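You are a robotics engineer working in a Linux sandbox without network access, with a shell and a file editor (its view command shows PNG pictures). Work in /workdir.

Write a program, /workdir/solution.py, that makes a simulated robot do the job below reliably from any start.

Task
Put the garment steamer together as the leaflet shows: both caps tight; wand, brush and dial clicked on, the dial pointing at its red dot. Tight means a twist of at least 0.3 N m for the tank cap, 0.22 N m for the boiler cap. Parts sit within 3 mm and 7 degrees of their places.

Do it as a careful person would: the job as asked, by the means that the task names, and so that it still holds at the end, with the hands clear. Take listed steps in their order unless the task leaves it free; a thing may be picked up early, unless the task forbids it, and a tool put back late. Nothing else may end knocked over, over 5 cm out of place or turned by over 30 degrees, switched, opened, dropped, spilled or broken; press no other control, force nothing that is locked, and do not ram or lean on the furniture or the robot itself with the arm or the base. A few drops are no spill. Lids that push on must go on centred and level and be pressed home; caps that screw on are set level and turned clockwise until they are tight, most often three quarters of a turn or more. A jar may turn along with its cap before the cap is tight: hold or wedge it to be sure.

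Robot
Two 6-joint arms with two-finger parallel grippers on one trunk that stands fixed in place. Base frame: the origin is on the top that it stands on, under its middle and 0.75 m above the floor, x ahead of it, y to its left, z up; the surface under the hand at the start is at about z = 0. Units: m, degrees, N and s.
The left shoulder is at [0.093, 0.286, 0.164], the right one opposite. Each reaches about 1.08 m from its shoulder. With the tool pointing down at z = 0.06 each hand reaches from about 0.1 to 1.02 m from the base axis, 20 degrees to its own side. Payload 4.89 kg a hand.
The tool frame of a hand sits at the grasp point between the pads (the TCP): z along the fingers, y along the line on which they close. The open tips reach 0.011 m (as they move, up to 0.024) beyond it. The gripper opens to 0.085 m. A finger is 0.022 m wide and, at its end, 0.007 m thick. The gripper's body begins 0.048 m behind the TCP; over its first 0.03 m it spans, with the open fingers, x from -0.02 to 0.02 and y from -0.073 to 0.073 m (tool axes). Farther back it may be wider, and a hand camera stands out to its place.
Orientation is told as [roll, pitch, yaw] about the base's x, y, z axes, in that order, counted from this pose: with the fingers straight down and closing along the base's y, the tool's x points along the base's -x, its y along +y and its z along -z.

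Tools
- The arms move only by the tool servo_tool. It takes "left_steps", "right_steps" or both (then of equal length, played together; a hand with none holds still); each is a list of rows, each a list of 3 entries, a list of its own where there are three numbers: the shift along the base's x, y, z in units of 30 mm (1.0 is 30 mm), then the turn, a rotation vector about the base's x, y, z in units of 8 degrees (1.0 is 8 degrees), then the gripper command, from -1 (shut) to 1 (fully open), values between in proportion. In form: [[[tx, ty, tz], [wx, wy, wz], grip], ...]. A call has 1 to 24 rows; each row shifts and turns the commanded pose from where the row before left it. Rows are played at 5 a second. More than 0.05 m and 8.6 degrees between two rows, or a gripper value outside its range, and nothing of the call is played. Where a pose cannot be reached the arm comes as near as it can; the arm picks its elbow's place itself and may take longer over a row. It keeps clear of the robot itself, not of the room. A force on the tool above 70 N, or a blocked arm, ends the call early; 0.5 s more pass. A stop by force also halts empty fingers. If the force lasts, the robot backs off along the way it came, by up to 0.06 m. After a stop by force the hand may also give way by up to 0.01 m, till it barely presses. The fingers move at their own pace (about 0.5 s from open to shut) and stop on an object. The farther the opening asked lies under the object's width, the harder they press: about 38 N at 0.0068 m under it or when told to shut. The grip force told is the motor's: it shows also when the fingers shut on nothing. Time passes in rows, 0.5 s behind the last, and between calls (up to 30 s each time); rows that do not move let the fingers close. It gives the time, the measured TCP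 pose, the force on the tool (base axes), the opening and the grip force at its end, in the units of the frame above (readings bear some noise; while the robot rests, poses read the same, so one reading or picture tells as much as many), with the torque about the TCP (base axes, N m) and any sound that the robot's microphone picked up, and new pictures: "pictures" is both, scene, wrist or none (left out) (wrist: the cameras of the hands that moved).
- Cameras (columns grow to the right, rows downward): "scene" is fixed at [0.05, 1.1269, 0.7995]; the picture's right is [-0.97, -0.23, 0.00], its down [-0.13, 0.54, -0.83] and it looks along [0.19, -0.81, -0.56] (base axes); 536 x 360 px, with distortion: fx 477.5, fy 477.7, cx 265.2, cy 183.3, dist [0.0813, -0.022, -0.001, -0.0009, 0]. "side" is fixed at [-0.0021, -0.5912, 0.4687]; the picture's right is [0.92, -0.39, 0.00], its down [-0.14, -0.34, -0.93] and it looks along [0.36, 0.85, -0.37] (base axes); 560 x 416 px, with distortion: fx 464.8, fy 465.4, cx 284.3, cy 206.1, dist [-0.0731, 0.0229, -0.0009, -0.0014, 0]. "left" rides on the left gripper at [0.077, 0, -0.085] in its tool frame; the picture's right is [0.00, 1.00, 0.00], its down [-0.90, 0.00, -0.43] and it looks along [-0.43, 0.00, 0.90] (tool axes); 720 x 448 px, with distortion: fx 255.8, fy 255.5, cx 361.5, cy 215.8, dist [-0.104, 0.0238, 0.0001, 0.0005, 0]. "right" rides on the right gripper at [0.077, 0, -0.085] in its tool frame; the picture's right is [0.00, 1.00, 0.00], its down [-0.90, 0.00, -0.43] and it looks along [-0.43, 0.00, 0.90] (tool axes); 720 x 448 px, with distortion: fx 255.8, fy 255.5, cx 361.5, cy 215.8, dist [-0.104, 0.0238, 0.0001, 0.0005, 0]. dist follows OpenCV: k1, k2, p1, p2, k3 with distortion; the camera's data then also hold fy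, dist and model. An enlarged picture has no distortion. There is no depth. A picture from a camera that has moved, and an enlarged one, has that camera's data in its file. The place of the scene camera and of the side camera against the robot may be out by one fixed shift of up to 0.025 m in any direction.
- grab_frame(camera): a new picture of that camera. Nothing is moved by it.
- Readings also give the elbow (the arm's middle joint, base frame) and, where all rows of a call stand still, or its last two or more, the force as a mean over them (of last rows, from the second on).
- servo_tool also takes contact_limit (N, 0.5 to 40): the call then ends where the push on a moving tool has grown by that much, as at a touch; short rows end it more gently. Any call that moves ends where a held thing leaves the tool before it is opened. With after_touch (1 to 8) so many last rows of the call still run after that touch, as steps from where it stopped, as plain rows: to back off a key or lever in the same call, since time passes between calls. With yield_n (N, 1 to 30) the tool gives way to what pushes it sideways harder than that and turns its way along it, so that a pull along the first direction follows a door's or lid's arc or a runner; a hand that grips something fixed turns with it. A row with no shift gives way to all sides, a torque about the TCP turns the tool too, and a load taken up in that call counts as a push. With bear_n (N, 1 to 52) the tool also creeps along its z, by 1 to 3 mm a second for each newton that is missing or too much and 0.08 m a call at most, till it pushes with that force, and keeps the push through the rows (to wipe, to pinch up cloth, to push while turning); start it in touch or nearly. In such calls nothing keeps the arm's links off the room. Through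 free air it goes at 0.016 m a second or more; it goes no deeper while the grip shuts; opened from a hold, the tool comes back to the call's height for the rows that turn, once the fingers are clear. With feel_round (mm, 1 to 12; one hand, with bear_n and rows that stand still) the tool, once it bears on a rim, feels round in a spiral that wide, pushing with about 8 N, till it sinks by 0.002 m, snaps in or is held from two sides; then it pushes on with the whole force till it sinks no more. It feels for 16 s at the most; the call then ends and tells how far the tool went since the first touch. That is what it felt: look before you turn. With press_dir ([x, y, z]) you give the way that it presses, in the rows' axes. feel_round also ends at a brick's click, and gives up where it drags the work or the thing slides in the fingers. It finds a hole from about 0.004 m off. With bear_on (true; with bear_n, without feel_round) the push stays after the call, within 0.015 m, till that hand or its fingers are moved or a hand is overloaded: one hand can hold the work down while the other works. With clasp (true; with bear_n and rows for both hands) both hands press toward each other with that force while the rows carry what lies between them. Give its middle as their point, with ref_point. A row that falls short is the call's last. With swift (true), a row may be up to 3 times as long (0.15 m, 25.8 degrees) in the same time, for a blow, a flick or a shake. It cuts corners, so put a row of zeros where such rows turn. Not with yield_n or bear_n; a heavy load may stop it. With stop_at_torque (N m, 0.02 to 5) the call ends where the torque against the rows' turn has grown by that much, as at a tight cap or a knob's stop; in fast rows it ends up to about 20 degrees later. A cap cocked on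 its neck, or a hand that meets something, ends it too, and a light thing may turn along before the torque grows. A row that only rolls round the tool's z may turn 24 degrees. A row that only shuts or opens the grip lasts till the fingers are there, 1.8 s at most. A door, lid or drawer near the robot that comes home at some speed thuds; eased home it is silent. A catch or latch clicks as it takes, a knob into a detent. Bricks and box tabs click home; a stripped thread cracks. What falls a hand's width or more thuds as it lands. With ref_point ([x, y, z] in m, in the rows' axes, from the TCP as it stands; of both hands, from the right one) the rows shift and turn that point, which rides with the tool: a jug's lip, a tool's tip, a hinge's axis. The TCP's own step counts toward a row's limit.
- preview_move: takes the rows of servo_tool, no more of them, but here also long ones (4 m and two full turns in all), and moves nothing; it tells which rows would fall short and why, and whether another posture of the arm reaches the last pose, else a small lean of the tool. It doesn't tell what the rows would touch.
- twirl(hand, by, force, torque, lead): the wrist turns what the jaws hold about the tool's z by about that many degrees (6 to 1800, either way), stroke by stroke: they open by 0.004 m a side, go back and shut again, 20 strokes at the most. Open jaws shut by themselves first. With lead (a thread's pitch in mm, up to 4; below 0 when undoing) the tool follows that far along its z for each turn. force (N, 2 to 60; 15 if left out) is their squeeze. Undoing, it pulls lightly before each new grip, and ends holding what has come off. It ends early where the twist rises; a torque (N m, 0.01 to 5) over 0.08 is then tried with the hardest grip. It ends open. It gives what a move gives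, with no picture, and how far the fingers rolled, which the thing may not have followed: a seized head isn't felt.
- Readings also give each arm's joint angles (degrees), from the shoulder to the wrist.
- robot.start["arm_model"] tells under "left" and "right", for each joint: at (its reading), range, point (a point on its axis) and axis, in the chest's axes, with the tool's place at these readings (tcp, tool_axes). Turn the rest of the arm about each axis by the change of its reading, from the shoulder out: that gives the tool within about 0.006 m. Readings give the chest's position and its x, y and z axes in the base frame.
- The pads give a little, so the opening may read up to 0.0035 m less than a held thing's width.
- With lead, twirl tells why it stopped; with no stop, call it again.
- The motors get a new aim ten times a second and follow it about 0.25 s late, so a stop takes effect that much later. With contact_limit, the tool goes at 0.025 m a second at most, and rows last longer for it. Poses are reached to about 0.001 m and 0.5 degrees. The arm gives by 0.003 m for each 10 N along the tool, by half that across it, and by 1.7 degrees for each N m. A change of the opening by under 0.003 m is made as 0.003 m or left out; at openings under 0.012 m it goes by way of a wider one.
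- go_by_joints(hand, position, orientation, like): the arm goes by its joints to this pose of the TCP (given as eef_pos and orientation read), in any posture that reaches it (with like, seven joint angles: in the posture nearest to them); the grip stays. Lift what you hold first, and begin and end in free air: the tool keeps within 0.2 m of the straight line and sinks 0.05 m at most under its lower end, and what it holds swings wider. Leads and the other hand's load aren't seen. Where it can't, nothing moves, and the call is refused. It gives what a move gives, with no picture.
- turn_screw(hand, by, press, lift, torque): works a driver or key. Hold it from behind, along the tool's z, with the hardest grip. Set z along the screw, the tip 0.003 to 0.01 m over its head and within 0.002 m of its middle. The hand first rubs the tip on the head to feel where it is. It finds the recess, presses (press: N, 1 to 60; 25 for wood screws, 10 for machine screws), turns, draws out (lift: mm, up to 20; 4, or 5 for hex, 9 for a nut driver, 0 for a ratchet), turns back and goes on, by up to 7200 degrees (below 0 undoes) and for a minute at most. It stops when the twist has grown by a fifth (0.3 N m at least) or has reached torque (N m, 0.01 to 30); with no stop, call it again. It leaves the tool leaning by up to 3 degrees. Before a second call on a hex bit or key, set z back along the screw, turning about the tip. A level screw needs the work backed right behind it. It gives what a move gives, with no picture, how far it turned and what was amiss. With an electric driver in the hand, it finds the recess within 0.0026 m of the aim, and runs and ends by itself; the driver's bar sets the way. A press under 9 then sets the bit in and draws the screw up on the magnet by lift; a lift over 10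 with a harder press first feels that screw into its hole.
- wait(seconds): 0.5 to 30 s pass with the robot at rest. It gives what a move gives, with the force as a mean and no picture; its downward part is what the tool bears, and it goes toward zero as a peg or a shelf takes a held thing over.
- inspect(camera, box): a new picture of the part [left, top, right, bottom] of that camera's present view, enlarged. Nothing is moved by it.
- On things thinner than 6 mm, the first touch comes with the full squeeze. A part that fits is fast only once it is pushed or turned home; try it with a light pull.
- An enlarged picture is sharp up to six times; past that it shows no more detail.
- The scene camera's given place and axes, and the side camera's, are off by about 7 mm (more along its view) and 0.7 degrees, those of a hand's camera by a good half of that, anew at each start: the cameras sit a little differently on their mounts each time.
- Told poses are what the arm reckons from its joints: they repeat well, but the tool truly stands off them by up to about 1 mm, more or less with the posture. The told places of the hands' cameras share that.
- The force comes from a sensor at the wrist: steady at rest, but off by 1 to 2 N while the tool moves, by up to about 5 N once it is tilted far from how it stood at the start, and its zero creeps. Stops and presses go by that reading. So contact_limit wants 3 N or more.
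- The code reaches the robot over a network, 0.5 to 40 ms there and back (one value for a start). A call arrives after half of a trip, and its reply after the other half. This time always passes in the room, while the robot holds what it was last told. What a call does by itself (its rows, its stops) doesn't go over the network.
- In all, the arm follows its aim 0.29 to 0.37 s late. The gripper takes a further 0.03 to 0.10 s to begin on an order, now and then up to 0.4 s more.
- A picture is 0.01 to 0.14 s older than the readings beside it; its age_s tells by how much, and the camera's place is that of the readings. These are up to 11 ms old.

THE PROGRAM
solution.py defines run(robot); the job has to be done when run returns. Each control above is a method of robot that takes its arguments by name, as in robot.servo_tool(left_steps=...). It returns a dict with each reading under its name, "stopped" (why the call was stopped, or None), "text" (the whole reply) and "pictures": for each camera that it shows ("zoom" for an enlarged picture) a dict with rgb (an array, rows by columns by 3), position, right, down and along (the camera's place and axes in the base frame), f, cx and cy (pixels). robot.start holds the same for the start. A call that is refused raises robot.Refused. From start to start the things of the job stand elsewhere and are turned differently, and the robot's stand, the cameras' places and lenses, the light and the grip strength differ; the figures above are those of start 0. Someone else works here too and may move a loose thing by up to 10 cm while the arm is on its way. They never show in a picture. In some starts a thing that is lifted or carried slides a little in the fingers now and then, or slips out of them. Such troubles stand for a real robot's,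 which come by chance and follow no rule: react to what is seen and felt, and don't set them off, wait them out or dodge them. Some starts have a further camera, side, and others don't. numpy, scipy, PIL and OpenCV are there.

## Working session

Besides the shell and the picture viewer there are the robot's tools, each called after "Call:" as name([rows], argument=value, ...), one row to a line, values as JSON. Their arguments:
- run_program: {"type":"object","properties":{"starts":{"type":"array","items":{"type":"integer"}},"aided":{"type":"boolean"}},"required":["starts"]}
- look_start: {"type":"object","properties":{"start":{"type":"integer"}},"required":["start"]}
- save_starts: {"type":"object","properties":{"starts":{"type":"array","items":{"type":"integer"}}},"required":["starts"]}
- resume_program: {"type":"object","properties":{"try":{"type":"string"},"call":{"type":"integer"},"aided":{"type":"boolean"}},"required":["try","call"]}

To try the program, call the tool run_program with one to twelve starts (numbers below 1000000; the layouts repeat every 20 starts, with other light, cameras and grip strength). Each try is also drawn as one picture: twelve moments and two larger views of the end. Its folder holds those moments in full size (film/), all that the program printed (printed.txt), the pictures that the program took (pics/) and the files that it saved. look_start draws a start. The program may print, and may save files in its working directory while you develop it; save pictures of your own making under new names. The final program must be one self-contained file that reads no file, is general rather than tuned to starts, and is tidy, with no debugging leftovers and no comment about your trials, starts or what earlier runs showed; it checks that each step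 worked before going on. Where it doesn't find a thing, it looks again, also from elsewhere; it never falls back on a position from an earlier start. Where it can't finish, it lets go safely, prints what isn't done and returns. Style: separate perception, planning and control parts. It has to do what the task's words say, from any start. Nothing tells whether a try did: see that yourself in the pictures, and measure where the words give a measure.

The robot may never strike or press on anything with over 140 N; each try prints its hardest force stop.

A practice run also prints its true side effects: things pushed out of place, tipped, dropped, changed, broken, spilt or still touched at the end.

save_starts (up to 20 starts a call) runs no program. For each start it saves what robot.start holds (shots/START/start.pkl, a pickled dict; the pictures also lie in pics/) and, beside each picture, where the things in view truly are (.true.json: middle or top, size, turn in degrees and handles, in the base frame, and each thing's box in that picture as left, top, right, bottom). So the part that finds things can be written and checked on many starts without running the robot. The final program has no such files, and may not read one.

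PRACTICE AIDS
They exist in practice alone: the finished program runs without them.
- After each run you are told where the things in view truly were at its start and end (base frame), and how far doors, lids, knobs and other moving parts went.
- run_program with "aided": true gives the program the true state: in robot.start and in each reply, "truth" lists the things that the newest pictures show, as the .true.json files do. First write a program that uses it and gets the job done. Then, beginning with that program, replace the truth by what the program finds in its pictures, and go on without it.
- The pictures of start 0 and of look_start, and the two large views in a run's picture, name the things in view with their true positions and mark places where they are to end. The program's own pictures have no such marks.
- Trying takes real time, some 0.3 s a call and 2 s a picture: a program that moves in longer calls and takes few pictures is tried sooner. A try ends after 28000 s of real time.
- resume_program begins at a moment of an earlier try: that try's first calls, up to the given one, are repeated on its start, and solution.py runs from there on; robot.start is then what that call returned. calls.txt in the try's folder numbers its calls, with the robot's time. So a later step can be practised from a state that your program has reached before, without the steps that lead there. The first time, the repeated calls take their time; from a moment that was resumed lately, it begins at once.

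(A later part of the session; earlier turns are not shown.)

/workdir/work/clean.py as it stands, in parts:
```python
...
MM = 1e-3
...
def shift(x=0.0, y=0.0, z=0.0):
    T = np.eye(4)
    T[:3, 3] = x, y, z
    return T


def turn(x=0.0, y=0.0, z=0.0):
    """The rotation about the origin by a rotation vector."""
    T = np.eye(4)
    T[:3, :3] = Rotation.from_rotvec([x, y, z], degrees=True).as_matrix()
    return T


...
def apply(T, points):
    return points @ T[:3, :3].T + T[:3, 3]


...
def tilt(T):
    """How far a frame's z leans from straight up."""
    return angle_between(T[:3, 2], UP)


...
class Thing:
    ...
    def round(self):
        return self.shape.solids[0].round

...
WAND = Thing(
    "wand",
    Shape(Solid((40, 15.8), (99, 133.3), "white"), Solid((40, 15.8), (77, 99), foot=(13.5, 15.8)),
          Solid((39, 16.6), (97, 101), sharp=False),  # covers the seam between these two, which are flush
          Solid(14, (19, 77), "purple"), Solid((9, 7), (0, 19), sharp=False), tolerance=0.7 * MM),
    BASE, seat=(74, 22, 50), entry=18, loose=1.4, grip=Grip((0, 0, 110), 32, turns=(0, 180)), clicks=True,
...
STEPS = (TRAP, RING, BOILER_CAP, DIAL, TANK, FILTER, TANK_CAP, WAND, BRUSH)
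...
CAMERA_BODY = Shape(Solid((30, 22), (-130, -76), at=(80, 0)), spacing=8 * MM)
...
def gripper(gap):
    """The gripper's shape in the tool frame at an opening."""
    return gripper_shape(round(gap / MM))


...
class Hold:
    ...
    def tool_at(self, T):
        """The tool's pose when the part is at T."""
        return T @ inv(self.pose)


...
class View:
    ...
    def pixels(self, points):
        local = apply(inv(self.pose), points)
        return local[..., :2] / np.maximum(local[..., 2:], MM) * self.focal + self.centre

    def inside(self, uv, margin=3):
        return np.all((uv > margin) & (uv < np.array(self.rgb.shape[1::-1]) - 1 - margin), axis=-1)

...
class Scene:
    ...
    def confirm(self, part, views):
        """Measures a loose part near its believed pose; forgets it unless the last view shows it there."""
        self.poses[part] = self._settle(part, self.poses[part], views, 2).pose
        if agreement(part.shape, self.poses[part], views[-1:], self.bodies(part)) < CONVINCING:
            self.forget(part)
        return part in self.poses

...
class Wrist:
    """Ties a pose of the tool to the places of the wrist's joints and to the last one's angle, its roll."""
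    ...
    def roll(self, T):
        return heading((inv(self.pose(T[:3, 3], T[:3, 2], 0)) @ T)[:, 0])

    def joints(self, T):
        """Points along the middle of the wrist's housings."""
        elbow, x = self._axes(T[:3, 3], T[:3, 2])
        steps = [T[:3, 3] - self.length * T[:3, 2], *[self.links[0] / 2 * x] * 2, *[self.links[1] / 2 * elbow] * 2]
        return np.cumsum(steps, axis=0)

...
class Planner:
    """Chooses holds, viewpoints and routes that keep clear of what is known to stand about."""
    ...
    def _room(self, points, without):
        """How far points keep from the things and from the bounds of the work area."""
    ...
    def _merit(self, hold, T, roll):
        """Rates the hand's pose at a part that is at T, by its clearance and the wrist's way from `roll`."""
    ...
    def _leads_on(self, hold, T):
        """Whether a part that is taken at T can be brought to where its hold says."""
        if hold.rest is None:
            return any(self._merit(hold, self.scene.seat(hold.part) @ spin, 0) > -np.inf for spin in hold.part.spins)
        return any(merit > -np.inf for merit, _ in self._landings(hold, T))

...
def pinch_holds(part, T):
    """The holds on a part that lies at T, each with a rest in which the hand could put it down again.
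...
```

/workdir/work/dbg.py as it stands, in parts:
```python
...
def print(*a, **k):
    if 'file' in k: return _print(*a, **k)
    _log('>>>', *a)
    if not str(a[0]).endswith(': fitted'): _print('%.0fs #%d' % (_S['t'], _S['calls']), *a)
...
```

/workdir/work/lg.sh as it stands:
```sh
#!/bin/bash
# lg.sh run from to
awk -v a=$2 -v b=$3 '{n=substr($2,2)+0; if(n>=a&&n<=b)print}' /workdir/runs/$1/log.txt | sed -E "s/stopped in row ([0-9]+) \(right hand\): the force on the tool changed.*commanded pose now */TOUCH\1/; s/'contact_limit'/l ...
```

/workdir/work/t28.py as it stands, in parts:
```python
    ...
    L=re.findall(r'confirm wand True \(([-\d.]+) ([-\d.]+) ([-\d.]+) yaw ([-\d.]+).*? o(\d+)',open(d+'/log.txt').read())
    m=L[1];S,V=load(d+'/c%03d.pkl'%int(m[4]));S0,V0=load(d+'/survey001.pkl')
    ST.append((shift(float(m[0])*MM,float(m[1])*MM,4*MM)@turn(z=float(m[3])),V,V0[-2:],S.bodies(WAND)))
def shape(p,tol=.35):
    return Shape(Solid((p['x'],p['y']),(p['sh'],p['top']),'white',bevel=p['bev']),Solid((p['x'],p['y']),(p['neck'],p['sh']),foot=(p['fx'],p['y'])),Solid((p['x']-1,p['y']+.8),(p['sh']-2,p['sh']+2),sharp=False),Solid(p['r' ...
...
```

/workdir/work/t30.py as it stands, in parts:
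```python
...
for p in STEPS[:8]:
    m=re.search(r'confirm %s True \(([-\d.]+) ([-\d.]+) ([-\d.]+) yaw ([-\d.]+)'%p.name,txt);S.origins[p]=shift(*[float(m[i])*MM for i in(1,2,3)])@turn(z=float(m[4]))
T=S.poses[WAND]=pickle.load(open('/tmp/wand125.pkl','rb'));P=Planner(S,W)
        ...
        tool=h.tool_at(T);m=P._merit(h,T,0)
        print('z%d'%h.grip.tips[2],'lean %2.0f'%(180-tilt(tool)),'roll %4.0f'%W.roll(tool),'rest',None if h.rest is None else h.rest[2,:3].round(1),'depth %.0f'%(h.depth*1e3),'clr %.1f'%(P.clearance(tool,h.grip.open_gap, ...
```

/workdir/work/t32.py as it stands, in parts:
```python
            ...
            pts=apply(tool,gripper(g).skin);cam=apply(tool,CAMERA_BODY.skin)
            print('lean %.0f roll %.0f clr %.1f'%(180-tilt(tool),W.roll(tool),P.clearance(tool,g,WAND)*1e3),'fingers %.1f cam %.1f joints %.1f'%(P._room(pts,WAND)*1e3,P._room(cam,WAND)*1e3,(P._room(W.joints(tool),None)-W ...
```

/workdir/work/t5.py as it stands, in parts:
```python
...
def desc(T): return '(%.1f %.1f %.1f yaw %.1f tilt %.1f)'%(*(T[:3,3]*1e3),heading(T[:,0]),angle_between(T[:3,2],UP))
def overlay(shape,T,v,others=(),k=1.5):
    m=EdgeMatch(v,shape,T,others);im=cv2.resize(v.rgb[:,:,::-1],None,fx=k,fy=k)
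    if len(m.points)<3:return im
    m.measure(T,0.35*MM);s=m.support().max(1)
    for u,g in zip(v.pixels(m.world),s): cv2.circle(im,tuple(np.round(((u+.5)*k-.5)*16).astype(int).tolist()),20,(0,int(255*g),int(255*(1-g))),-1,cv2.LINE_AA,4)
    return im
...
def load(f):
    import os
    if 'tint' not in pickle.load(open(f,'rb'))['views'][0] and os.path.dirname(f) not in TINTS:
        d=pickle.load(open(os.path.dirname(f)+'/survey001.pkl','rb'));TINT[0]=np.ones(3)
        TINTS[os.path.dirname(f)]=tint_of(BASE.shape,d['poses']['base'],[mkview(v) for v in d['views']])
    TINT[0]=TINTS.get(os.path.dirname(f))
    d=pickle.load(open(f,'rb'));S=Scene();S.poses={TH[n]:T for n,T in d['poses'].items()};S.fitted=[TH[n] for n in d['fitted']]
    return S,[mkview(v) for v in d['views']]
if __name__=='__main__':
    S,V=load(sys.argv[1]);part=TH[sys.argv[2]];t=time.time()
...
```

Call:
run_program(starts=[119,121,120,123,124,127])

```text
start 119: the program ran to its end; ended at 734 s after 360 calls; force stops 0; side effects: none; picture: runs/039_start119/film.png
truly, at the start (base frame, m): steamer base middle [0.317, 0.107, 0.036], turned 154.0 degrees; limescale trap middle [0.245, 0.328, 0.032], turned -90.0 degrees; seal ring middle [0.223, -0.084, 0.008], turned -87.0 degrees; water tank middle [0.415, 0.3, 0.045], turned -90.0 degrees; filter cartridge middle [0.33, 0.326, 0.039], turned -90.0 degrees; boiler cap middle [0.295, -0.081, 0.022], turned -87.0 degrees; steam dial middle [0.211, 0.282, 0.012], turned -140.0 degrees; tank cap middle [0.285, 0.28, 0.02], turned -90.0 degrees; steam wand middle [0.431, -0.074, 0.072], turned -87.0 degrees; fabric brush middle [0.363, -0.077, 0.013], turned -87.0 degrees; front flap middle [0.575, 0.523, 0.379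], turned to 0.0 degrees (shut 0.0, open 90.0); front flap middle [0.57, 0.533, 0.295], turned to 0.0 degrees (shut 0.0, open 90.0); front flap middle [0.569, 0.506, 0.462], turned to 0.0 degrees (shut 0.0, open 90.0); steamer leaflet middle [0.69, 0.108, 0.3], turned -90.0 degrees; front flap middle [0.572, 0.537, 0.211], turned to 0.0 degrees (shut 0.0, open 90.0); front flap middle [0.579, 0.165, 0.127], turned to 0.0 degrees (shut 0.0, open 90.0)
truly, at the end (base frame, m): steamer base middle [0.317, 0.109, 0.036], turned 149.0 degrees; limescale trap middle [0.294, 0.098, 0.06], turned -115.0 degrees; seal ring middle [0.293, 0.098, 0.054], turned -107.0 degrees; water tank middle [0.369, 0.079, 0.091], turned 150.0 degrees; filter cartridge middle [0.369, 0.078, 0.112], turned -130.0 degrees; boiler cap middle [0.294, 0.097, 0.075], turned 84.0 degrees; steam dial middle [0.294, 0.158, 0.059], turned 150.0 degrees; tank cap middle [0.369, 0.079, 0.137], turned -148.0 degrees; steam wand middle [0.242, 0.128, 0.118], turned 150.0 degrees; fabric brush middle [0.244, 0.132, 0.18], turned 150.0 degrees; tank tray middle [0.325, 0.3, 0.012], turned -90.0 degrees; wand tray middle [0.332, -0.079, 0.011], turned -87.0 degrees; front flap middle [0.579, 0.165, 0.127], turned to 0.0 degrees (shut 0.0, open 90.0); front flap middle [0.573, 0.166, 0.043], turned to 0.0 degrees (shut 0.0, open 90.0); steamer leaflet middle [0.69, 0.108, 0.3], turned -90.0 degrees
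truly, parts that move: front flap turns from 0 (shut) to 90 (open) degrees: 0 at the start, 0 to 0 on the way, 0 at the end; front flap turns from 0 (shut) to 90 (open) degrees: 0 at the start, 0 to 0 on the way, 0 at the end; front flap turns from 0 (shut) to 90 (open) degrees: 0 at the start, 0 to 0 on the way, 0 at the end; front flap turns from 0 (shut) to 90 (open) degrees: 0 at the start, 0 to 0 on the way, 0 at the end; front flap turns from 0 (shut) to 90 (open) degrees: 0 at the start, 0 to 0 on the way, 0 at the end; front flap turns from 0 (shut) to 90 (open) degrees: 0 at the start, 0 to 0 on the way, 0 at the end; front flap turns from 0 (shut) to 90 (open) degrees: 0 at the start, 0 to 0 on the way, 0 at the end; dust flap turns from 0 (shut) to 60 (open) degrees: 0 at the start, 0 to 0 on the way, 0 at the end
69s #37 limescale trap: stopped in row 6 (right hand): the held thing left the tool; the commanded pose is now the measured one
537s #260 DROPPED wand (403.2 -37.7 169.7 yaw -114.3 tilt 0.4)
537s #260 wand: it is not properly in the fingers
734s #360 The steamer is put together.

start 121: the program ran to its end; ended at 761 s after 286 calls; force stops 0; side effects: none; picture: runs/039_start121/film.png
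truly, at the start (base frame, m): steamer base middle [0.322, 0.104, 0.036], turned 71.0 degrees; limescale trap middle [0.245, 0.328, 0.032], turned -90.0 degrees; seal ring middle [0.221, -0.084, 0.008], turned -92.0 degrees; water tank middle [0.415, 0.3, 0.045], turned -90.0 degrees; filter cartridge middle [0.33, 0.326, 0.039], turned -90.0 degrees; boiler cap middle [0.293, -0.086, 0.022], turned -92.0 degrees; steam dial middle [0.211, 0.282, 0.012], turned -140.0 degrees; tank cap middle [0.285, 0.28, 0.02], turned -90.0 degrees; steam wand middle [0.429, -0.09, 0.072], turned -92.0 degrees; fabric brush middle [0.361, -0.088, 0.013], turned -92.0 degrees; front flap middle [0.575, 0.523, 0.379], turned to 0.0 degrees (shut 0.0, open 90.0); front flap middle [0.57, 0.533, 0.295], turned to 0.0 degrees (shut 0.0, open 90.0); front flap middle [0.569, 0.506, 0.462], turned to 0.0 degrees (shut 0.0, open 90.0); front flap middle [0.572, 0.537, 0.211], turned to 0.0 degrees (shut 0.0, open 90.0); front flap middle [0.569, 0.498, 0.546], turned to 0.0 degrees (shut 0.0, open 90.0); front flap middle [0.578, 0.54, 0.127], turned to 0.0 degrees (shut 0.0, open 90.0)
truly, at the end (base frame, m): steamer base middle [0.321, 0.104, 0.036], turned 72.0 degrees; limescale trap middle [0.305, 0.124, 0.06], turned -98.0 degrees; seal ring middle [0.305, 0.124, 0.054], turned -39.0 degrees; water tank middle [0.417, 0.354, 0.049], turned -88.0 degrees; filter cartridge middle [0.33, 0.326, 0.039], turned -90.0 degrees; boiler cap middle [0.304, 0.124, 0.075], turned -40.0 degrees; steam dial middle [0.364, 0.137, 0.059], turned 71.0 degrees; tank cap middle [0.285, 0.28, 0.02], turned -90.0 degrees; steam wand middle [0.429, -0.09, 0.072], turned -92.0 degrees; fabric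 brush middle [0.361, -0.088, 0.013], turned -92.0 degrees; front flap middle [0.569, 0.506, 0.462], turned to 0.0 degrees (shut 0.0, open 90.0); front flap middle [0.575, 0.523, 0.379], turned to 0.0 degrees (shut 0.0, open 90.0); front flap middle [0.579, 0.165, 0.127], turned to 0.0 degrees (shut 0.0, open 90.0); front flap middle [0.57, 0.533, 0.295], turned to 0.0 degrees (shut 0.0, open 90.0); front flap middle [0.569, 0.498, 0.546], turned to 0.0 degrees (shut 0.0, open 90.0); steamer leaflet middle [0.69, 0.108, 0.3], turned -90.0 degrees
truly, parts that move: front flap turns from 0 (shut) to 90 (open) degrees: 0 at the start, 0 to 0 on the way, 0 at the end; front flap turns from 0 (shut) to 90 (open) degrees: 0 at the start, 0 to 0 on the way, 0 at the end; front flap turns from 0 (shut) to 90 (open) degrees: 0 at the start, 0 to 0 on the way, 0 at the end; front flap turns from 0 (shut) to 90 (open) degrees: 0 at the start, 0 to 0 on the way, 0 at the end; front flap turns from 0 (shut) to 90 (open) degrees: 0 at the start, 0 to 0 on the way, 0 at the end; front flap turns from 0 (shut) to 90 (open) degrees: 0 at the start, 0 to 0 on the way, 0 at the end; front flap turns from 0 (shut) to 90 (open) degrees: 0 at the start, 0 to 0 on the way, 0 at the end; front flap turns from 0 (shut) to 90 (open) degrees: 0 at the start, 0 to 0 on the way, 0 at the end
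286s #149 water tank: stopped in row 4 (right hand): the held thing left the tool; the commanded pose is now the measured one
349s #176 water tank: the water tank is nowhere to be seen
444s #203 water tank: the water tank is nowhere to be seen
538s #230 water tank: the water tank is nowhere to be seen
632s #257 water tank: the water tank is nowhere to be seen
727s #284 water tank: the water tank is nowhere to be seen
760s #285 Stopped: gave up on the water tank
761s #286 Not done: water tank, filter, tank cap, wand, brush

start 120: the program ran to its end; ended at 526 s after 263 calls; force stops 0; side effects: none; picture: runs/039_start120/film.png
truly, at the start (base frame, m): steamer base middle [0.32, 0.087, 0.036], turned 159.0 degrees; limescale trap middle [0.245, 0.328, 0.032], turned -90.0 degrees; seal ring middle [0.219, -0.068, 0.008], turned -91.0 degrees; water tank middle [0.415, 0.3, 0.045], turned -90.0 degrees; filter cartridge middle [0.33, 0.326, 0.039], turned -90.0 degrees; boiler cap middle [0.287, -0.051, 0.022], turned 80.0 degrees; steam dial middle [0.211, 0.282, 0.012], turned -140.0 degrees; tank cap middle [0.285, 0.28, 0.02], turned -90.0 degrees; steam wand middle [0.427, -0.07, 0.072], turned -91.0 degrees; fabric brush middle [0.359, -0.069, 0.013], turned -91.0 degrees; front flap middle [0.57, 0.533, 0.295], turned to 0.0 degrees (shut 0.0, open 90.0); front flap middle [0.572, 0.537, 0.211], turned to 0.0 degrees (shut 0.0, open 90.0); front flap middle [0.575, 0.523, 0.379], turned to 0.0 degrees (shut 0.0, open 90.0); front flap middle [0.578, 0.54, 0.127], turned to 0.0 degrees (shut 0.0, open 90.0); steamer leaflet middle [0.69, 0.108, 0.3], turned -90.0 degrees; front flap middle [0.569, 0.506, 0.462], turned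 to 0.0 degrees (shut 0.0, open 90.0)
truly, at the end (base frame, m): steamer base middle [0.32, 0.083, 0.036], turned 150.0 degrees; limescale trap middle [0.297, 0.071, 0.06], turned -119.0 degrees; seal ring middle [0.297, 0.071, 0.054], turned -110.0 degrees; water tank middle [0.372, 0.054, 0.091], turned 151.0 degrees; filter cartridge middle [0.372, 0.054, 0.112], turned -105.0 degrees; boiler cap middle [0.297, 0.071, 0.075], turned 62.0 degrees; steam dial middle [0.296, 0.132, 0.059], turned 151.0 degrees; tank cap middle [0.372, 0.054, 0.137], turned -153.0 degrees; steam wand middle [0.302, -0.049, 0.023], turned 138.0 degrees; fabric brush middle [0.361, -0.069, 0.013], turned -92.0 degrees; wand tray middle [0.327, -0.069, 0.011], turned -91.0 degrees; front flap middle [0.579, 0.165, 0.127], turned to 0.0 degrees (shut 0.0, open 90.0); front flap middle [0.573, 0.166, 0.043], turned to 0.0 degrees (shut 0.0, open 90.0); bagged black top middle [0.307, -0.334, 0.014], turned -92.0 degrees; bagged grey top middle [0.279, -0.341, 0.033], turned -91.0 degrees; steamer leaflet middle [0.69, 0.108, 0.3], turned -90.0 degrees
truly, parts that move: front flap turns from 0 (shut) to 90 (open) degrees: 0 at the start, 0 to 0 on the way, 0 at the end; front flap turns from 0 (shut) to 90 (open) degrees: 0 at the start, 0 to 0 on the way, 0 at the end; front flap turns from 0 (shut) to 90 (open) degrees: 0 at the start, 0 to 0 on the way, 0 at the end; front flap turns from 0 (shut) to 90 (open) degrees: 0 at the start, 0 to 0 on the way, 0 at the end; front flap turns from 0 (shut) to 90 (open) degrees: 0 at the start, 0 to 0 on the way, 0 at the end; front flap turns from 0 (shut) to 90 (open) degrees: 0 at the start, 0 to 0 on the way, 0 at the end; front flap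 turns from 0 (shut) to 90 (open) degrees: 0 at the start, 0 to 0 on the way, 0 at the end; front flap turns from 0 (shut) to 90 (open) degrees: 0 at the start, 0 to 0 on the way, 0 at the end
460s #232 DROPPED wand (344.7 23.6 169.4 yaw -174.0 tilt 0.3)
460s #232 wand: it is not properly in the fingers
506s #249 wand: it cannot be reached
510s #252 wand: it cannot be reached
514s #255 wand: it cannot be reached
518s #258 wand: it cannot be reached
522s #261 wand: it cannot be reached
525s #262 Stopped: gave up on the wand
526s #263 Not done: wand, brush

start 123: the program ran to its end; ended at 625 s after 333 calls; force stops 0; side effects: none; picture: runs/039_start123/film.png
truly, at the start (base frame, m): steamer base middle [0.204, 0.108, 0.036], turned 23.0 degrees; limescale trap middle [0.245, 0.328, 0.032], turned -90.0 degrees; seal ring middle [0.224, -0.094, 0.008], turned -176.0 degrees; water tank middle [0.415, 0.3, 0.045], turned -90.0 degrees; filter cartridge middle [0.33, 0.326, 0.039], turned -90.0 degrees; boiler cap middle [0.291, -0.053, 0.022], turned -17.0 degrees; steam dial middle [0.211, 0.282, 0.012], turned -140.0 degrees; tank cap middle [0.285, 0.28, 0.02], turned -90.0 degrees; steam wand middle [0.433, -0.088, 0.072], turned -94.0 degrees; fabric brush middle [0.364, -0.083, 0.013], turned -94.0 degrees; front flap middle [0.57, 0.533, 0.295], turned to 0.0 degrees (shut 0.0, open 90.0); front flap middle [0.572, 0.537, 0.211], turned to 0.0 degrees (shut 0.0, open 90.0); front flap middle [0.575, 0.523, 0.379], turned to 0.0 degrees (shut 0.0, open 90.0); front flap middle [0.578, 0.54, 0.127], turned to 0.0 degrees (shut 0.0, open 90.0); steamer leaflet middle [0.69, 0.108, 0.3], turned -90.0 degrees; front flap middle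 [0.569, 0.506, 0.462], turned to 0.0 degrees (shut 0.0, open 90.0)
truly, at the end (base frame, m): steamer base middle [0.202, 0.108, 0.036], turned 22.0 degrees; limescale trap middle [0.208, 0.134, 0.06], turned -98.0 degrees; seal ring middle [0.207, 0.135, 0.054], turned -148.0 degrees; water tank middle [0.147, 0.086, 0.091], turned 23.0 degrees; filter cartridge middle [0.147, 0.086, 0.112], turned -87.0 degrees; boiler cap middle [0.207, 0.134, 0.075], turned 70.0 degrees; steam dial middle [0.255, 0.097, 0.059], turned 23.0 degrees; tank cap middle [0.147, 0.086, 0.137], turned 58.0 degrees; steam wand middle [0.263, 0.156, 0.118], turned 22.0 degrees; fabric brush middle [0.264, 0.152, 0.18], turned 22.0 degrees; tank tray middle [0.325, 0.3, 0.012], turned -90.0 degrees; front flap middle [0.579, 0.165, 0.127], turned to 0.0 degrees (shut 0.0, open 90.0); wand tray middle [0.332, -0.081, 0.011], turned -94.0 degrees; front flap middle [0.573, 0.166, 0.043], turned to 0.0 degrees (shut 0.0, open 90.0); steamer leaflet middle [0.69, 0.108, 0.3], turned -90.0 degrees; bagged navy top middle [0.317, 0.527, 0.032], turned -88.0 degrees
truly, parts that move: front flap turns from 0 (shut) to 90 (open) degrees: 0 at the start, 0 to 0 on the way, 0 at the end; front flap turns from 0 (shut) to 90 (open) degrees: 0 at the start, 0 to 0 on the way, 0 at the end; front flap turns from 0 (shut) to 90 (open) degrees: 0 at the start, 0 to 0 on the way, 0 at the end; front flap turns from 0 (shut) to 90 (open) degrees: 0 at the start, 0 to 0 on the way, 0 at the end; front flap turns from 0 (shut) to 90 (open) degrees: 0 at the start, 0 to 0 on the way, 0 at the end; front flap turns from 0 (shut) to 90 (open) degrees: 0 at the start, 0 to 0 on the way, 0 at the end; front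 flap turns from 0 (shut) to 90 (open) degrees: 0 at the start, 0 to 0 on the way, 0 at the end; front flap turns from 0 (shut) to 90 (open) degrees: 0 at the start, 0 to 0 on the way, 0 at the end
38s #27 base: the base did not stay in its place
496s #259 DROPPED wand (404.3 -13.6 39.6 yaw -61.6 tilt 0.2)
496s #259 wand: it is not properly in the fingers
625s #333 The steamer is put together.

start 124: the program ran to its end; ended at 628 s after 327 calls; force stops 0; side effects: none; picture: runs/039_start124/film.png
truly, at the start (base frame, m): steamer base middle [0.304, 0.106, 0.036], turned -64.0 degrees; limescale trap middle [0.245, 0.328, 0.032], turned -90.0 degrees; seal ring middle [0.225, -0.084, 0.008], turned -89.0 degrees; water tank middle [0.415, 0.3, 0.045], turned -90.0 degrees; filter cartridge middle [0.33, 0.326, 0.039], turned -90.0 degrees; boiler cap middle [0.297, -0.083, 0.022], turned -89.0 degrees; steam dial middle [0.211, 0.282, 0.012], turned -140.0 degrees; tank cap middle [0.285, 0.28, 0.02], turned -90.0 degrees; steam wand middle [0.433, -0.081, 0.072], turned -89.0 degrees; fabric brush middle [0.364, -0.082, 0.013], turned -89.0 degrees; front flap middle [0.57, 0.533, 0.295], turned to 0.0 degrees (shut 0.0, open 90.0); front flap middle [0.575, 0.523, 0.379], turned to 0.0 degrees (shut 0.0, open 90.0); front flap middle [0.569, 0.506, 0.462], turned to 0.0 degrees (shut 0.0, open 90.0); front flap middle [0.572, 0.537, 0.211], turned to 0.0 degrees (shut 0.0, open 90.0); front flap middle [0.569, 0.498, 0.546], turned to 0.0 degrees (shut 0.0, open 90.0); mailer box lid middle [0.718, 0.533, 0.334], turned to -0.0 degrees (shut 0.0, open 112.0)
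truly, at the end (base frame, m): steamer base middle [0.304, 0.105, 0.036], turned -65.0 degrees; limescale trap middle [0.329, 0.102, 0.06], turned -105.0 degrees; seal ring middle [0.33, 0.101, 0.054], turned -105.0 degrees; water tank middle [0.279, 0.16, 0.091], turned -64.0 degrees; filter cartridge middle [0.277, 0.16, 0.112], turned -94.0 degrees; boiler cap middle [0.33, 0.102, 0.075], turned -44.0 degrees; steam dial middle [0.295, 0.052, 0.059], turned -66.0 degrees; tank cap middle [0.279, 0.16, 0.137], turned -136.0 degrees; steam wand middle [0.355, 0.047, 0.118], turned -65.0 degrees; fabric brush middle [0.351, 0.045, 0.18], turned -66.0 degrees; front flap middle [0.579, 0.165, 0.127], turned to 0.0 degrees (shut 0.0, open 90.0); wand tray middle [0.333, -0.082, 0.011], turned -89.0 degrees; steamer leaflet middle [0.69, 0.108, 0.3], turned -90.0 degrees; front flap middle [0.573, 0.166, 0.043], turned to 0.0 degrees (shut 0.0, open 90.0); tank tray middle [0.325, 0.3, 0.012], turned -90.0 degrees; dust flap middle [0.73, -0.003, 0.132], turned to 0.0 degrees (shut 0.0, open 60.0)
truly, parts that move: front flap turns from 0 (shut) to 90 (open) degrees: 0 at the start, 0 to 0 on the way, 0 at the end; front flap turns from 0 (shut) to 90 (open) degrees: 0 at the start, 0 to 0 on the way, 0 at the end; front flap turns from 0 (shut) to 90 (open) degrees: 0 at the start, 0 to 0 on the way, 0 at the end; front flap turns from 0 (shut) to 90 (open) degrees: 0 at the start, 0 to 0 on the way, 0 at the end; front flap turns from 0 (shut) to 90 (open) degrees: 0 at the start, 0 to 0 on the way, 0 at the end; mailer box lid turns from 0 (shut) to 112 (open) degrees: -0 at the start, -0 to -0 on the way, -0 at the end; front flap turns from 0 (shut) to 90 (open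) degrees: 0 at the start, 0 to 0 on the way, 0 at the end; front flap turns from 0 (shut) to 90 (open) degrees: 0 at the start, 0 to 0 on the way, 0 at the end
448s #229 DROPPED wand (400.2 -38.8 39.0 yaw -71.8 tilt 0.2)
448s #229 wand: it is not properly in the fingers
547s #277 wand: it is not home
628s #327 The steamer is put together.

start 127: the program ran to its end; ended at 575 s after 296 calls; force stops 0; side effects: none; picture: runs/039_start127/film.png
truly, at the start (base frame, m): steamer base middle [0.223, 0.058, 0.036], turned -177.0 degrees; limescale trap middle [0.245, 0.278, 0.032], turned -90.0 degrees; seal ring middle [0.223, -0.127, 0.008], turned -91.0 degrees; water tank middle [0.415, 0.25, 0.045], turned -90.0 degrees; filter cartridge middle [0.33, 0.276, 0.039], turned -90.0 degrees; boiler cap middle [0.295, -0.127, 0.022], turned -91.0 degrees; steam dial middle [0.211, 0.232, 0.012], turned -140.0 degrees; tank cap middle [0.285, 0.23, 0.02], turned -90.0 degrees; steam wand middle [0.431, -0.129, 0.072], turned -91.0 degrees; fabric brush middle [0.363, -0.128, 0.013], turned -91.0 degrees; front flap middle [0.57, 0.483, 0.295], turned to 0.0 degrees (shut 0.0, open 90.0); front flap middle [0.572, 0.487, 0.211], turned to 0.0 degrees (shut 0.0, open 90.0); front flap middle [0.575, 0.473, 0.379], turned to 0.0 degrees (shut 0.0, open 90.0); front flap middle [0.578, 0.49, 0.127], turned to 0.0 degrees (shut 0.0, open 90.0); front flap middle [0.569, 0.456, 0.462], turned to 0.0 degrees (shut 0.0, open 90.0); mailer box middle [0.718, 0.483, 0.294], turned -90.0 degrees
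truly, at the end (base frame, m): steamer base middle [0.221, 0.057, 0.036], turned 178.0 degrees; limescale trap middle [0.206, 0.035, 0.06], turned -102.0 degrees; seal ring middle [0.206, 0.035, 0.054], turned -82.0 degrees; water tank middle [0.281, 0.055, 0.091], turned 179.0 degrees; filter cartridge middle [0.28, 0.055, 0.112], turned -105.0 degrees; boiler cap middle [0.206, 0.035, 0.075], turned -40.0 degrees; steam dial middle [0.177, 0.088, 0.059], turned 178.0 degrees; tank cap middle [0.281, 0.055, 0.137], turned -140.0 degrees; steam wand middle [0.24, -0.046, 0.019], turned -57.0 degrees; fabric brush middle [0.363, -0.128, 0.013], turned -91.0 degrees; wand tray middle [0.331, -0.128, 0.011], turned -91.0 degrees; bagged grey top middle [0.279, -0.391, 0.033], turned -91.0 degrees; bagged black top middle [0.307, -0.384, 0.014], turned -92.0 degrees; bagged light blue top middle [0.279, -0.422, 0.048], turned -88.0 degrees; tank tray middle [0.325, 0.25, 0.012], turned -90.0 degrees; bagged rainbow top middle [0.335, -0.462, 0.065], turned -93.0 degrees
truly, parts that move: front flap turns from 0 (shut) to 90 (open) degrees: 0 at the start, 0 to 0 on the way, 0 at the end; front flap turns from 0 (shut) to 90 (open) degrees: 0 at the start, 0 to 0 on the way, 0 at the end; front flap turns from 0 (shut) to 90 (open) degrees: 0 at the start, 0 to 0 on the way, 0 at the end; front flap turns from 0 (shut) to 90 (open) degrees: 0 at the start, 0 to 0 on the way, 0 at the end; front flap turns from 0 (shut) to 90 (open) degrees: 0 at the start, 0 to 0 on the way, 0 at the end; front flap turns from 0 (shut) to 90 (open) degrees: 0 at the start, 0 to 0 on the way, 0 at the end; front flap turns from 0 (shut) to 90 (open) degrees: 0 at the start, 0 to 0 on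 the way, 0 at the end; front flap turns from 0 (shut) to 90 (open) degrees: 0 at the start, 0 to 0 on the way, 0 at the end
436s #229 DROPPED wand (338.0 -55.8 139.7 yaw -132.0 tilt 0.3)
436s #229 wand: it is not properly in the fingers
498s #254 wand: it cannot be reached
516s #264 wand: it cannot be reached
534s #274 wand: it cannot be reached
553s #284 wand: it cannot be reached
571s #294 wand: it cannot be reached
574s #295 Stopped: gave up on the wand
575s #296 Not done: wand, brush
```

```bash
cd /workdir; grep -h "face \(wand\|water\)" runs/039_*/log.txt | awk '{print $4, $(NF-2), $NF}' | sort | uniq -c | tr '\n' ';'; echo; for s in 119 123 124 120 127; do echo == $s; grep -A400 "DROPPED" runs/039_start$s/log.txt | grep " hold \|>>>\|found\| load wand" | cut -c1-150 | awk '{k=$3$4$(NF-3)$(NF-2)$(NF-1); if(k!=p)print; p=k}' | head -14; done
```

```text
     16 wand 0.00 0.22;      4 wand 0.22 0.00;      5 wand 0.22 0.01;      6 wand 0.22 0.02;      5 wand 0.22 0.03;      1 wand 0.54 0.22;      3 wand 0.56 0.22;      1 wand 0.58 0.22;      1 wand 0.64 0.01;      1 wand 0.67 0.01;      1 wand 0.71 0.03;      1 wand 0.71 0.22;      1 wand 0.72 0.02;      1 wand 0.72 0.22;      3 wand 0.73 0.22;     12 water 0.00 0.22;      1 water 0.69 0.22;      1 water 0.71 0.22;      1 water 0.82 0.22;      1 water 0.86 0.22;      1 water 0.88 0.22;      1 water 0.89 0.22;
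== 119
 536.6 #260 >>> DROPPED wand (403.2 -37.7 169.7 yaw -114.3 tilt 0.4)
 536.6 #260 >>> wand: it is not properly in the fingers
 551.4 #274   found wand (391.0 -54.2 17.2 yaw -85.6 tilt 73.0) 0.48
 551.4 #274 hold wand (391.0 -54.2 17.2 yaw -85.6 tilt 73.0) lean 28 rest 0 depth 58 0s
 623.4 #295 load wand 0.54 moved [-0.0, 0.2, -0.0] rot [-0.0, 0.0, -0.0] depth 58.5 (430.8 -72.5 40.8 yaw 93.0 tilt 0.0) o78 
 671.2 #321 load wand 0.74 moved [0.4, -0.0, -0.0] rot [-0.0, 0.0, 0.4] depth 23.2 (305.3 88.8 110.3 yaw 149.9 tilt 0.3) o84 
 674.9 #324 load wand 0.76 moved [0.3, -0.2, -0.0] rot [0.0, -0.0, 0.1] depth 23.2 (240.7 128.1 78.1 yaw 149.2 tilt 0.1) o86 
 691.8 #335 >>> wand: fitted
 730.9 #359 >>> brush: fitted
 733.5 #360 >>> The steamer is put together.
== 123
 495.6 #259 >>> DROPPED wand (404.3 -13.6 39.6 yaw -61.6 tilt 0.2)
 495.6 #259 >>> wand: it is not properly in the fingers
 510.1 #273   found wand (404.2 -13.4 0.2 yaw 115.2 tilt 0.0) 0.71
 569.3 #293 load wand 0.8 moved [-0.2, -0.0, -0.0] rot [0.0, -0.0, -0.2] depth 23.1 (333.2 188.5 29.3 yaw 22.5 tilt 0.4) o75 
 573.5 #297 load wand 0.8 moved [-0.0, 0.1, 0.0] rot [-0.0, -0.0, 0.1] depth 23.1 (262.3 157.8 78.3 yaw 22.3 tilt 0.1) o77 
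 590.1 #308 >>> wand: fitted
 623.0 #332 >>> brush: fitted
 624.9 #333 >>> The steamer is put together.
== 124
 448.3 #229 >>> DROPPED wand (400.2 -38.8 39.0 yaw -71.8 tilt 0.2)
 448.3 #229 >>> wand: it is not properly in the fingers
 463.1 #243   found wand (400.3 -38.0 12.8 yaw -65.3 tilt 73.7) 0.58
 463.1 #243 hold wand (400.3 -38.0 12.8 yaw -65.3 tilt 73.7) lean 29 rest 0 depth 58 1s
 513.0 #253 hold wand (400.5 -37.5 14.0 yaw -65.3 tilt 73.7) lean 38 rest None depth 52 1s
 530.0 #265 load wand 0.83 moved [5.4, 0.0, 0.5] rot [-0.0, 3.4, 0.1] depth 49.7 (358.3 41.1 92.5 yaw -64.5 tilt 39.4) o75 
 534.7 #269 load wand 0.66 moved [-9.4, -0.1, 2.6] rot [0.0, -4.9, 0.3] depth 50.2 (357.9 38.5 81.7 yaw -65.4 tilt 4.8) o77 
 547.2 #277 >>> wand: it is not home
 588.2 #302 >>> wand: fitted
 625.3 #326 >>> brush: fitted
 627.8 #327 >>> The steamer is put together.
== 120
 459.6 #232 >>> DROPPED wand (344.7 23.6 169.4 yaw -174.0 tilt 0.3)
 459.6 #232 >>> wand: it is not properly in the fingers
 473.5 #246   found wand (348.0 0.8 18.7 yaw -41.8 tilt 88.0) 0.45
 473.5 #246 hold wand (348.0 0.8 18.7 yaw -41.8 tilt 88.0) None 0s
 506.3 #249 >>> wand: it cannot be reached
 509.2 #250 hold wand (348.4 0.5 20.3 yaw 137.1 tilt 88.0) None 0s
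 510.2 #252 >>> wand: it cannot be reached
 513.1 #253 hold wand (348.4 0.3 20.5 yaw 137.1 tilt 88.0) None 0s
 514.1 #255 >>> wand: it cannot be reached
 517.1 #256 hold wand (348.4 0.3 20.4 yaw 137.1 tilt 88.0) None 0s
 518.1 #258 >>> wand: it cannot be reached
 521.1 #259 hold wand (348.4 0.3 20.4 yaw 137.0 tilt 88.0) None 0s
 522.0 #261 >>> wand: it cannot be reached
 525.0 #262 >>> Stopped: gave up on the wand
== 127
 436.1 #229 >>> DROPPED wand (338.0 -55.8 139.7 yaw -132.0 tilt 0.3)
 436.1 #229 >>> wand: it is not properly in the fingers
 449.6 #243   found wand (298.3 -9.3 14.7 yaw 121.6 tilt 88.0) 0.48
 449.6 #243 hold wand (298.3 -9.3 14.7 yaw 121.6 tilt 88.0) None 0s
 497.9 #254 >>> wand: it cannot be reached
 500.6 #255 hold wand (297.1 -9.4 17.3 yaw -57.8 tilt 88.0) None 0s
 516.2 #264 >>> wand: it cannot be reached
 518.8 #265 hold wand (296.5 -10.5 16.6 yaw -58.4 tilt 88.0) None 0s
 534.5 #274 >>> wand: it cannot be reached
 537.1 #275 hold wand (296.2 -10.4 16.1 yaw -58.3 tilt 88.0) None 0s
 552.7 #284 >>> wand: it cannot be reached
 555.3 #285 hold wand (297.1 -10.3 15.1 yaw -58.6 tilt 88.0) None 0s
 571.0 #294 >>> wand: it cannot be reached
 573.5 #295 >>> Stopped: gave up on the wand
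```

```bash
cd /workdir; work/lg.sh 039_start121 140 150 170; ls runs/039_start121/survey*; cd work; cat > t33.py <<'EOF'
from t5 import *
S,V=load(sys.argv[1]);c=np.array(eval(sys.argv[2]));ims=[]
for v in V:
    u=v.pixels(c)
    if v.inside(u,20):
        im=cv2.resize(v.rgb[:,:,::-1],None,fx=1.7,fy=1.7);x,y=np.clip((u*1.7-[260,200]).astype(int),0,[im.shape[1]-520,im.shape[0]-400]);ims.append(im[y:y+400,x:x+520])
ims=(ims+[0*ims[0]]*6)[:6]
cv2.imwrite('/tmp/m.png',np.r_[np.concatenate(ims[:3],1),np.concatenate(ims[3:],1)])
EOF
python3 t33.py $(ls ../runs/039_start121/survey* | sed -n 3p) "(.417,.354,.049)"
```

```text
 274.9 #140 . servo 1 [341.1,299.0,113.0] [0.1,0.0,-0.1] F [0.0,-0.7,-0.1] Tz 0.02 gap 40.8 0.1 
 274.9 #141 face water tank (416.1 298.9 3.7 yaw -90.1 tilt 0.0) c40 contrast 0.69 back 0.22
 276.1 #142 . servo 1 [341.1,299.0,113.1] [0.1,0.0,-0.1] F [0.1,-0.3,0.0] Tz 0.01 gap 66.7 0.1 
 276.9 #143 . servo 1 [340.9,299.1,117.9] [0.2,0.0,-0.1] F [-0.6,0.0,-0.3] Tz -0.03 gap 66.7 0.0 
 278.0 #144 . servo 2 [415.5,298.3,117.9] [0.1,0.2,-0.1] F [-0.7,-0.2,-0.3] Tz 0.0 gap 66.7 0.1 
 278.0 #145 confirm water tank True (416.4 298.3 5.0 yaw -89.3 tilt 0.0) [0.45,0.46] o41 
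 281.0 #146 . servo 9 {lim: 6} [415.9,298.8,74.8] [0.1,0.1,0.4] F [-0.5,-0.3,-0.2] Tz -0.02 gap 66.7 0.1 
 282.1 #147 . servo 1 [415.9,298.9,75.3] [0.1,0.1,0.4] F [-0.2,0.0,0.8] Tz 0.01 gap 55.9 37.9 
 283.9 #148 . servo 6 {lim: 10} [416.7,298.6,99.6] [0.1,0.1,0.4] F [-0.2,-0.1,-2.0] Tz 0.0 gap 55.9 38.0 
 285.8 #149 . servo 4 [416.3,298.9,179.7] [0.1,0.0,0.4] F [-0.2,-0.1,-0.8] Tz -0.03 gap 43.5 0.1 stopped in row 4 (right hand): the held thing left the tool; the commande
 285.8 #149 >>> water tank: stopped in row 4 (right hand): the held thing left the tool; the commanded pose is now the measured one
 288.3 #150 . servo 9 {lim: 10} [416.1,298.9,219.2] [0.1,0.1,0.4] F [-0.2,0.2,-1.1] Tz -0.01 gap 43.5 0.0 
runs/039_start121/survey001.pkl
runs/039_start121/survey042.pkl
runs/039_start121/survey043.pkl
runs/039_start121/survey044.pkl
runs/039_start121/survey045.pkl
runs/039_start121/survey046.pkl
runs/039_start121/survey047.pkl
runs/039_start121/survey048.pkl
runs/039_start121/survey049.pkl
runs/039_start121/survey050.pkl
runs/039_start121/survey051.pkl
```

View /tmp/m.png

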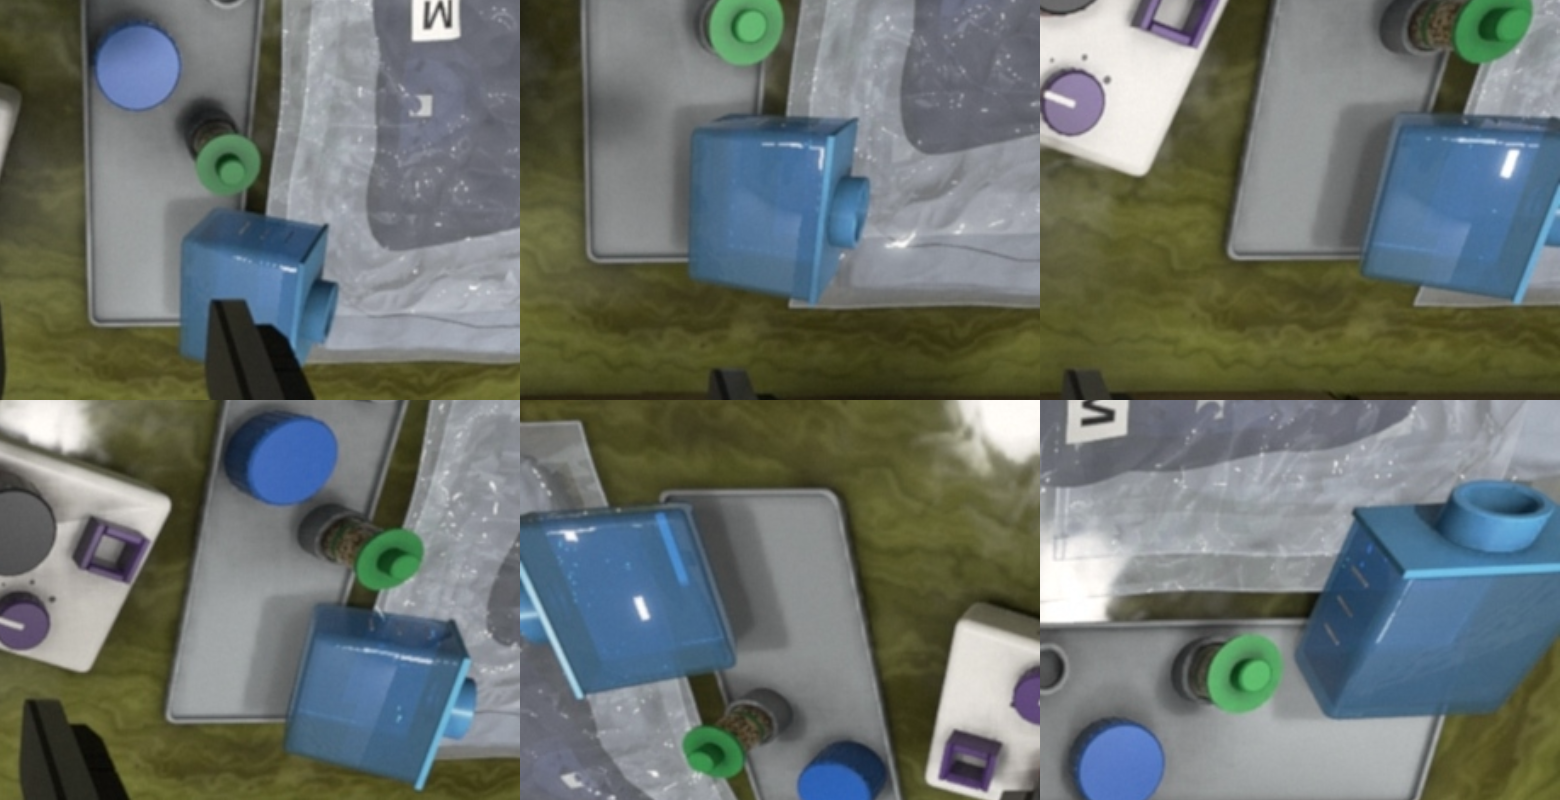

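```bash
cd /workdir/work; cat > t34.py <<'EOF'
from t5 import *
import re,glob
def case(run,part,n=None):
    d='../runs/'+run;txt=open(d+'/log.txt').read()
    start=pickle.load(open('/workdir/shots/%d/start.pkl'%(int(run.split('start')[1])%20),'rb'));W=Wrist(start,'right')
    n=n or int(re.findall(r'confirm %s True .*? o(\d+)'%part.name,txt)[-1]);S,V=load(d+'/c%03d.pkl'%n);S.confirm(part,V)
    for p in STEPS[:STEPS.index(part)+1]:
        m=re.search(r'confirm %s True \(([-\d.]+) ([-\d.]+) ([-\d.]+) yaw ([-\d.]+)'%p.name,txt);S.origins[p]=shift(*[float(m[i])*MM for i in(1,2,3)])@turn(z=float(m[4]))
    return S,V,Planner(S,W),W
def report(S,P,W,part):
    T=S.poses[part]
    for h in pinch_holds(part,T):
        tool=h.tool_at(T);m=P._merit(h,T,0);g=h.grip.open_gap
        pts=apply(tool,gripper(g).skin);cam=apply(tool,CAMERA_BODY.skin)
        print(h.grip.tips,'lean %2.0f'%(180-tilt(tool)),'roll %4.0f'%W.roll(tool),'rest',None if h.rest is None else h.rest[2,:3].round(1),'depth %.0f'%(h.depth*1e3),'fingers %.1f cam %.1f joints %.1f'%(P._room(pts,part)*1e3,P._room(cam,part)*1e3,(P._room(W.joints(tool),None)-W.RADIUS)*1e3),'x %.0f'%(W.joints(tool)[:,0].min()*1e3),'merit %.1f'%m,m>-np.inf and P._leads_on(h,T))
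if __name__=='__main__':
    ims=[]
    for run in ('039_start120','039_start127'):
        S,V,P,W=case(run,WAND);print(run,desc(S.poses[WAND]));report(S,P,W,WAND);ims.append(overlay(WAND.shape,S.poses[WAND],V[-1],[],1))
    cv2.imwrite('/tmp/m.png',np.concatenate(ims,1))
EOF
ls ../shots | tr '\n' ' '; python3 t34.py
```

```text
0 1 10 11 12 13 14 15 16 17 18 19 2 3 4 5 6 7 8 9 039_start120 (348.3 0.5 20.5 yaw 137.1 tilt 88.0)
(0, 0, 40) lean 20 roll  174 rest [ 0. -1.  0.] depth 29 fingers -16.8 cam -27.8 joints 97.1 x 310 merit -inf False
(0, 0, 40) lean 11 roll  174 rest [ 0. -1.  0.] depth 26 fingers -4.3 cam -26.7 joints 128.0 x 280 merit -inf False
(0, 0, 40) lean  2 roll  173 rest [ 0. -1.  0.] depth 26 fingers -4.3 cam -13.7 joints 158.1 x 250 merit -inf False
(0, 0, 40) lean  7 roll  172 rest [ 0. -1.  0.] depth 28 fingers -4.6 cam -7.5 joints 113.7 x 223 merit -inf False
(0, 0, 40) lean 16 roll  172 rest [ 0. -1.  0.] depth 29 fingers -3.5 cam -1.2 joints 65.4 x 198 merit -inf False
(0, 0, 40) lean 34 roll  171 rest [0. 0. 1.] depth 34 fingers -4.2 cam 29.3 joints -4.4 x 156 merit -inf False
(0, 0, 40) lean 34 roll   -9 rest [0. 0. 1.] depth 34 fingers -4.2 cam 17.8 joints -4.4 x 156 merit -inf False
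(0, 0, 40) lean 16 roll   -8 rest [ 0. -1.  0.] depth 29 fingers -3.5 cam 68.0 joints 65.4 x 198 merit -inf False
(0, 0, 40) lean  7 roll   -8 rest [ 0. -1.  0.] depth 28 fingers -4.6 cam 77.7 joints 113.7 x 223 merit -inf False
(0, 0, 40) lean  2 roll   -7 rest [ 0. -1.  0.] depth 26 fingers -4.3 cam 120.9 joints 158.1 x 250 merit -inf False
(0, 0, 40) lean 11 roll   -6 rest [ 0. -1.  0.] depth 26 fingers -4.3 cam 70.0 joints 128.0 x 280 merit -inf False
(0, 0, 40) lean 20 roll   -6 rest [ 0. -1.  0.] depth 29 fingers -16.8 cam 50.2 joints 97.1 x 310 merit -inf False
(0, 0, 40) lean 34 roll  171 rest None depth 34 fingers -4.2 cam 29.3 joints -4.4 x 156 merit -inf False
(0, 0, 40) lean 34 roll   -9 rest None depth 34 fingers -4.2 cam 17.8 joints -4.4 x 156 merit -inf False
039_start127 (296.5 -10.7 16.3 yaw -58.5 tilt 88.0)
(0, 0, 40) lean 34 roll   17 rest [0. 0. 1.] depth 34 fingers -5.7 cam 63.4 joints 49.2 x 87 merit -inf False
(0, 0, 40) lean 16 roll   15 rest [-0.  1.  0.] depth 29 fingers -9.6 cam 52.7 joints 135.1 x 137 merit -inf False
(0, 0, 40) lean  7 roll   14 rest [-0.  1.  0.] depth 28 fingers -11.2 cam 48.7 joints 173.8 x 167 merit -inf False
(0, 0, 40) lean  2 roll   13 rest [-0.  1.  0.] depth 26 fingers -12.5 cam 46.9 joints 202.6 x 199 merit -inf False
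(0, 0, 40) lean 11 roll   12 rest [-0.  1.  0.] depth 26 fingers -14.1 cam 39.7 joints 170.3 x 233 merit -inf False
(0, 0, 40) lean 20 roll   10 rest [-0.  1.  0.] depth 29 fingers -23.0 cam 29.6 joints 136.9 x 268 merit -inf False
(0, 0, 40) lean 20 roll -170 rest [-0.  1.  0.] depth 29 fingers -23.0 cam 6.5 joints 136.9 x 268 merit -inf False
(0, 0, 40) lean 11 roll -168 rest [-0.  1.  0.] depth 26 fingers -14.1 cam -3.2 joints 170.3 x 233 merit -inf False
(0, 0, 40) lean  2 roll -167 rest [-0.  1.  0.] depth 26 fingers -12.5 cam -6.2 joints 202.6 x 199 merit -inf False
(0, 0, 40) lean  7 roll -166 rest [-0.  1.  0.] depth 28 fingers -11.2 cam -6.4 joints 173.8 x 167 merit -inf False
(0, 0, 40) lean 16 roll -165 rest [-0.  1.  0.] depth 29 fingers -9.6 cam 4.0 joints 135.1 x 137 merit -inf False
(0, 0, 40) lean 34 roll -163 rest [0. 0. 1.] depth 34 fingers -5.7 cam 18.5 joints 49.2 x 87 merit -inf False
(0, 0, 40) lean 34 roll   17 rest None depth 34 fingers -5.7 cam 63.4 joints 49.2 x 87 merit -inf False
(0, 0, 40) lean 34 roll -163 rest None depth 34 fingers -5.7 cam 18.5 joints 49.2 x 87 merit -inf False
```

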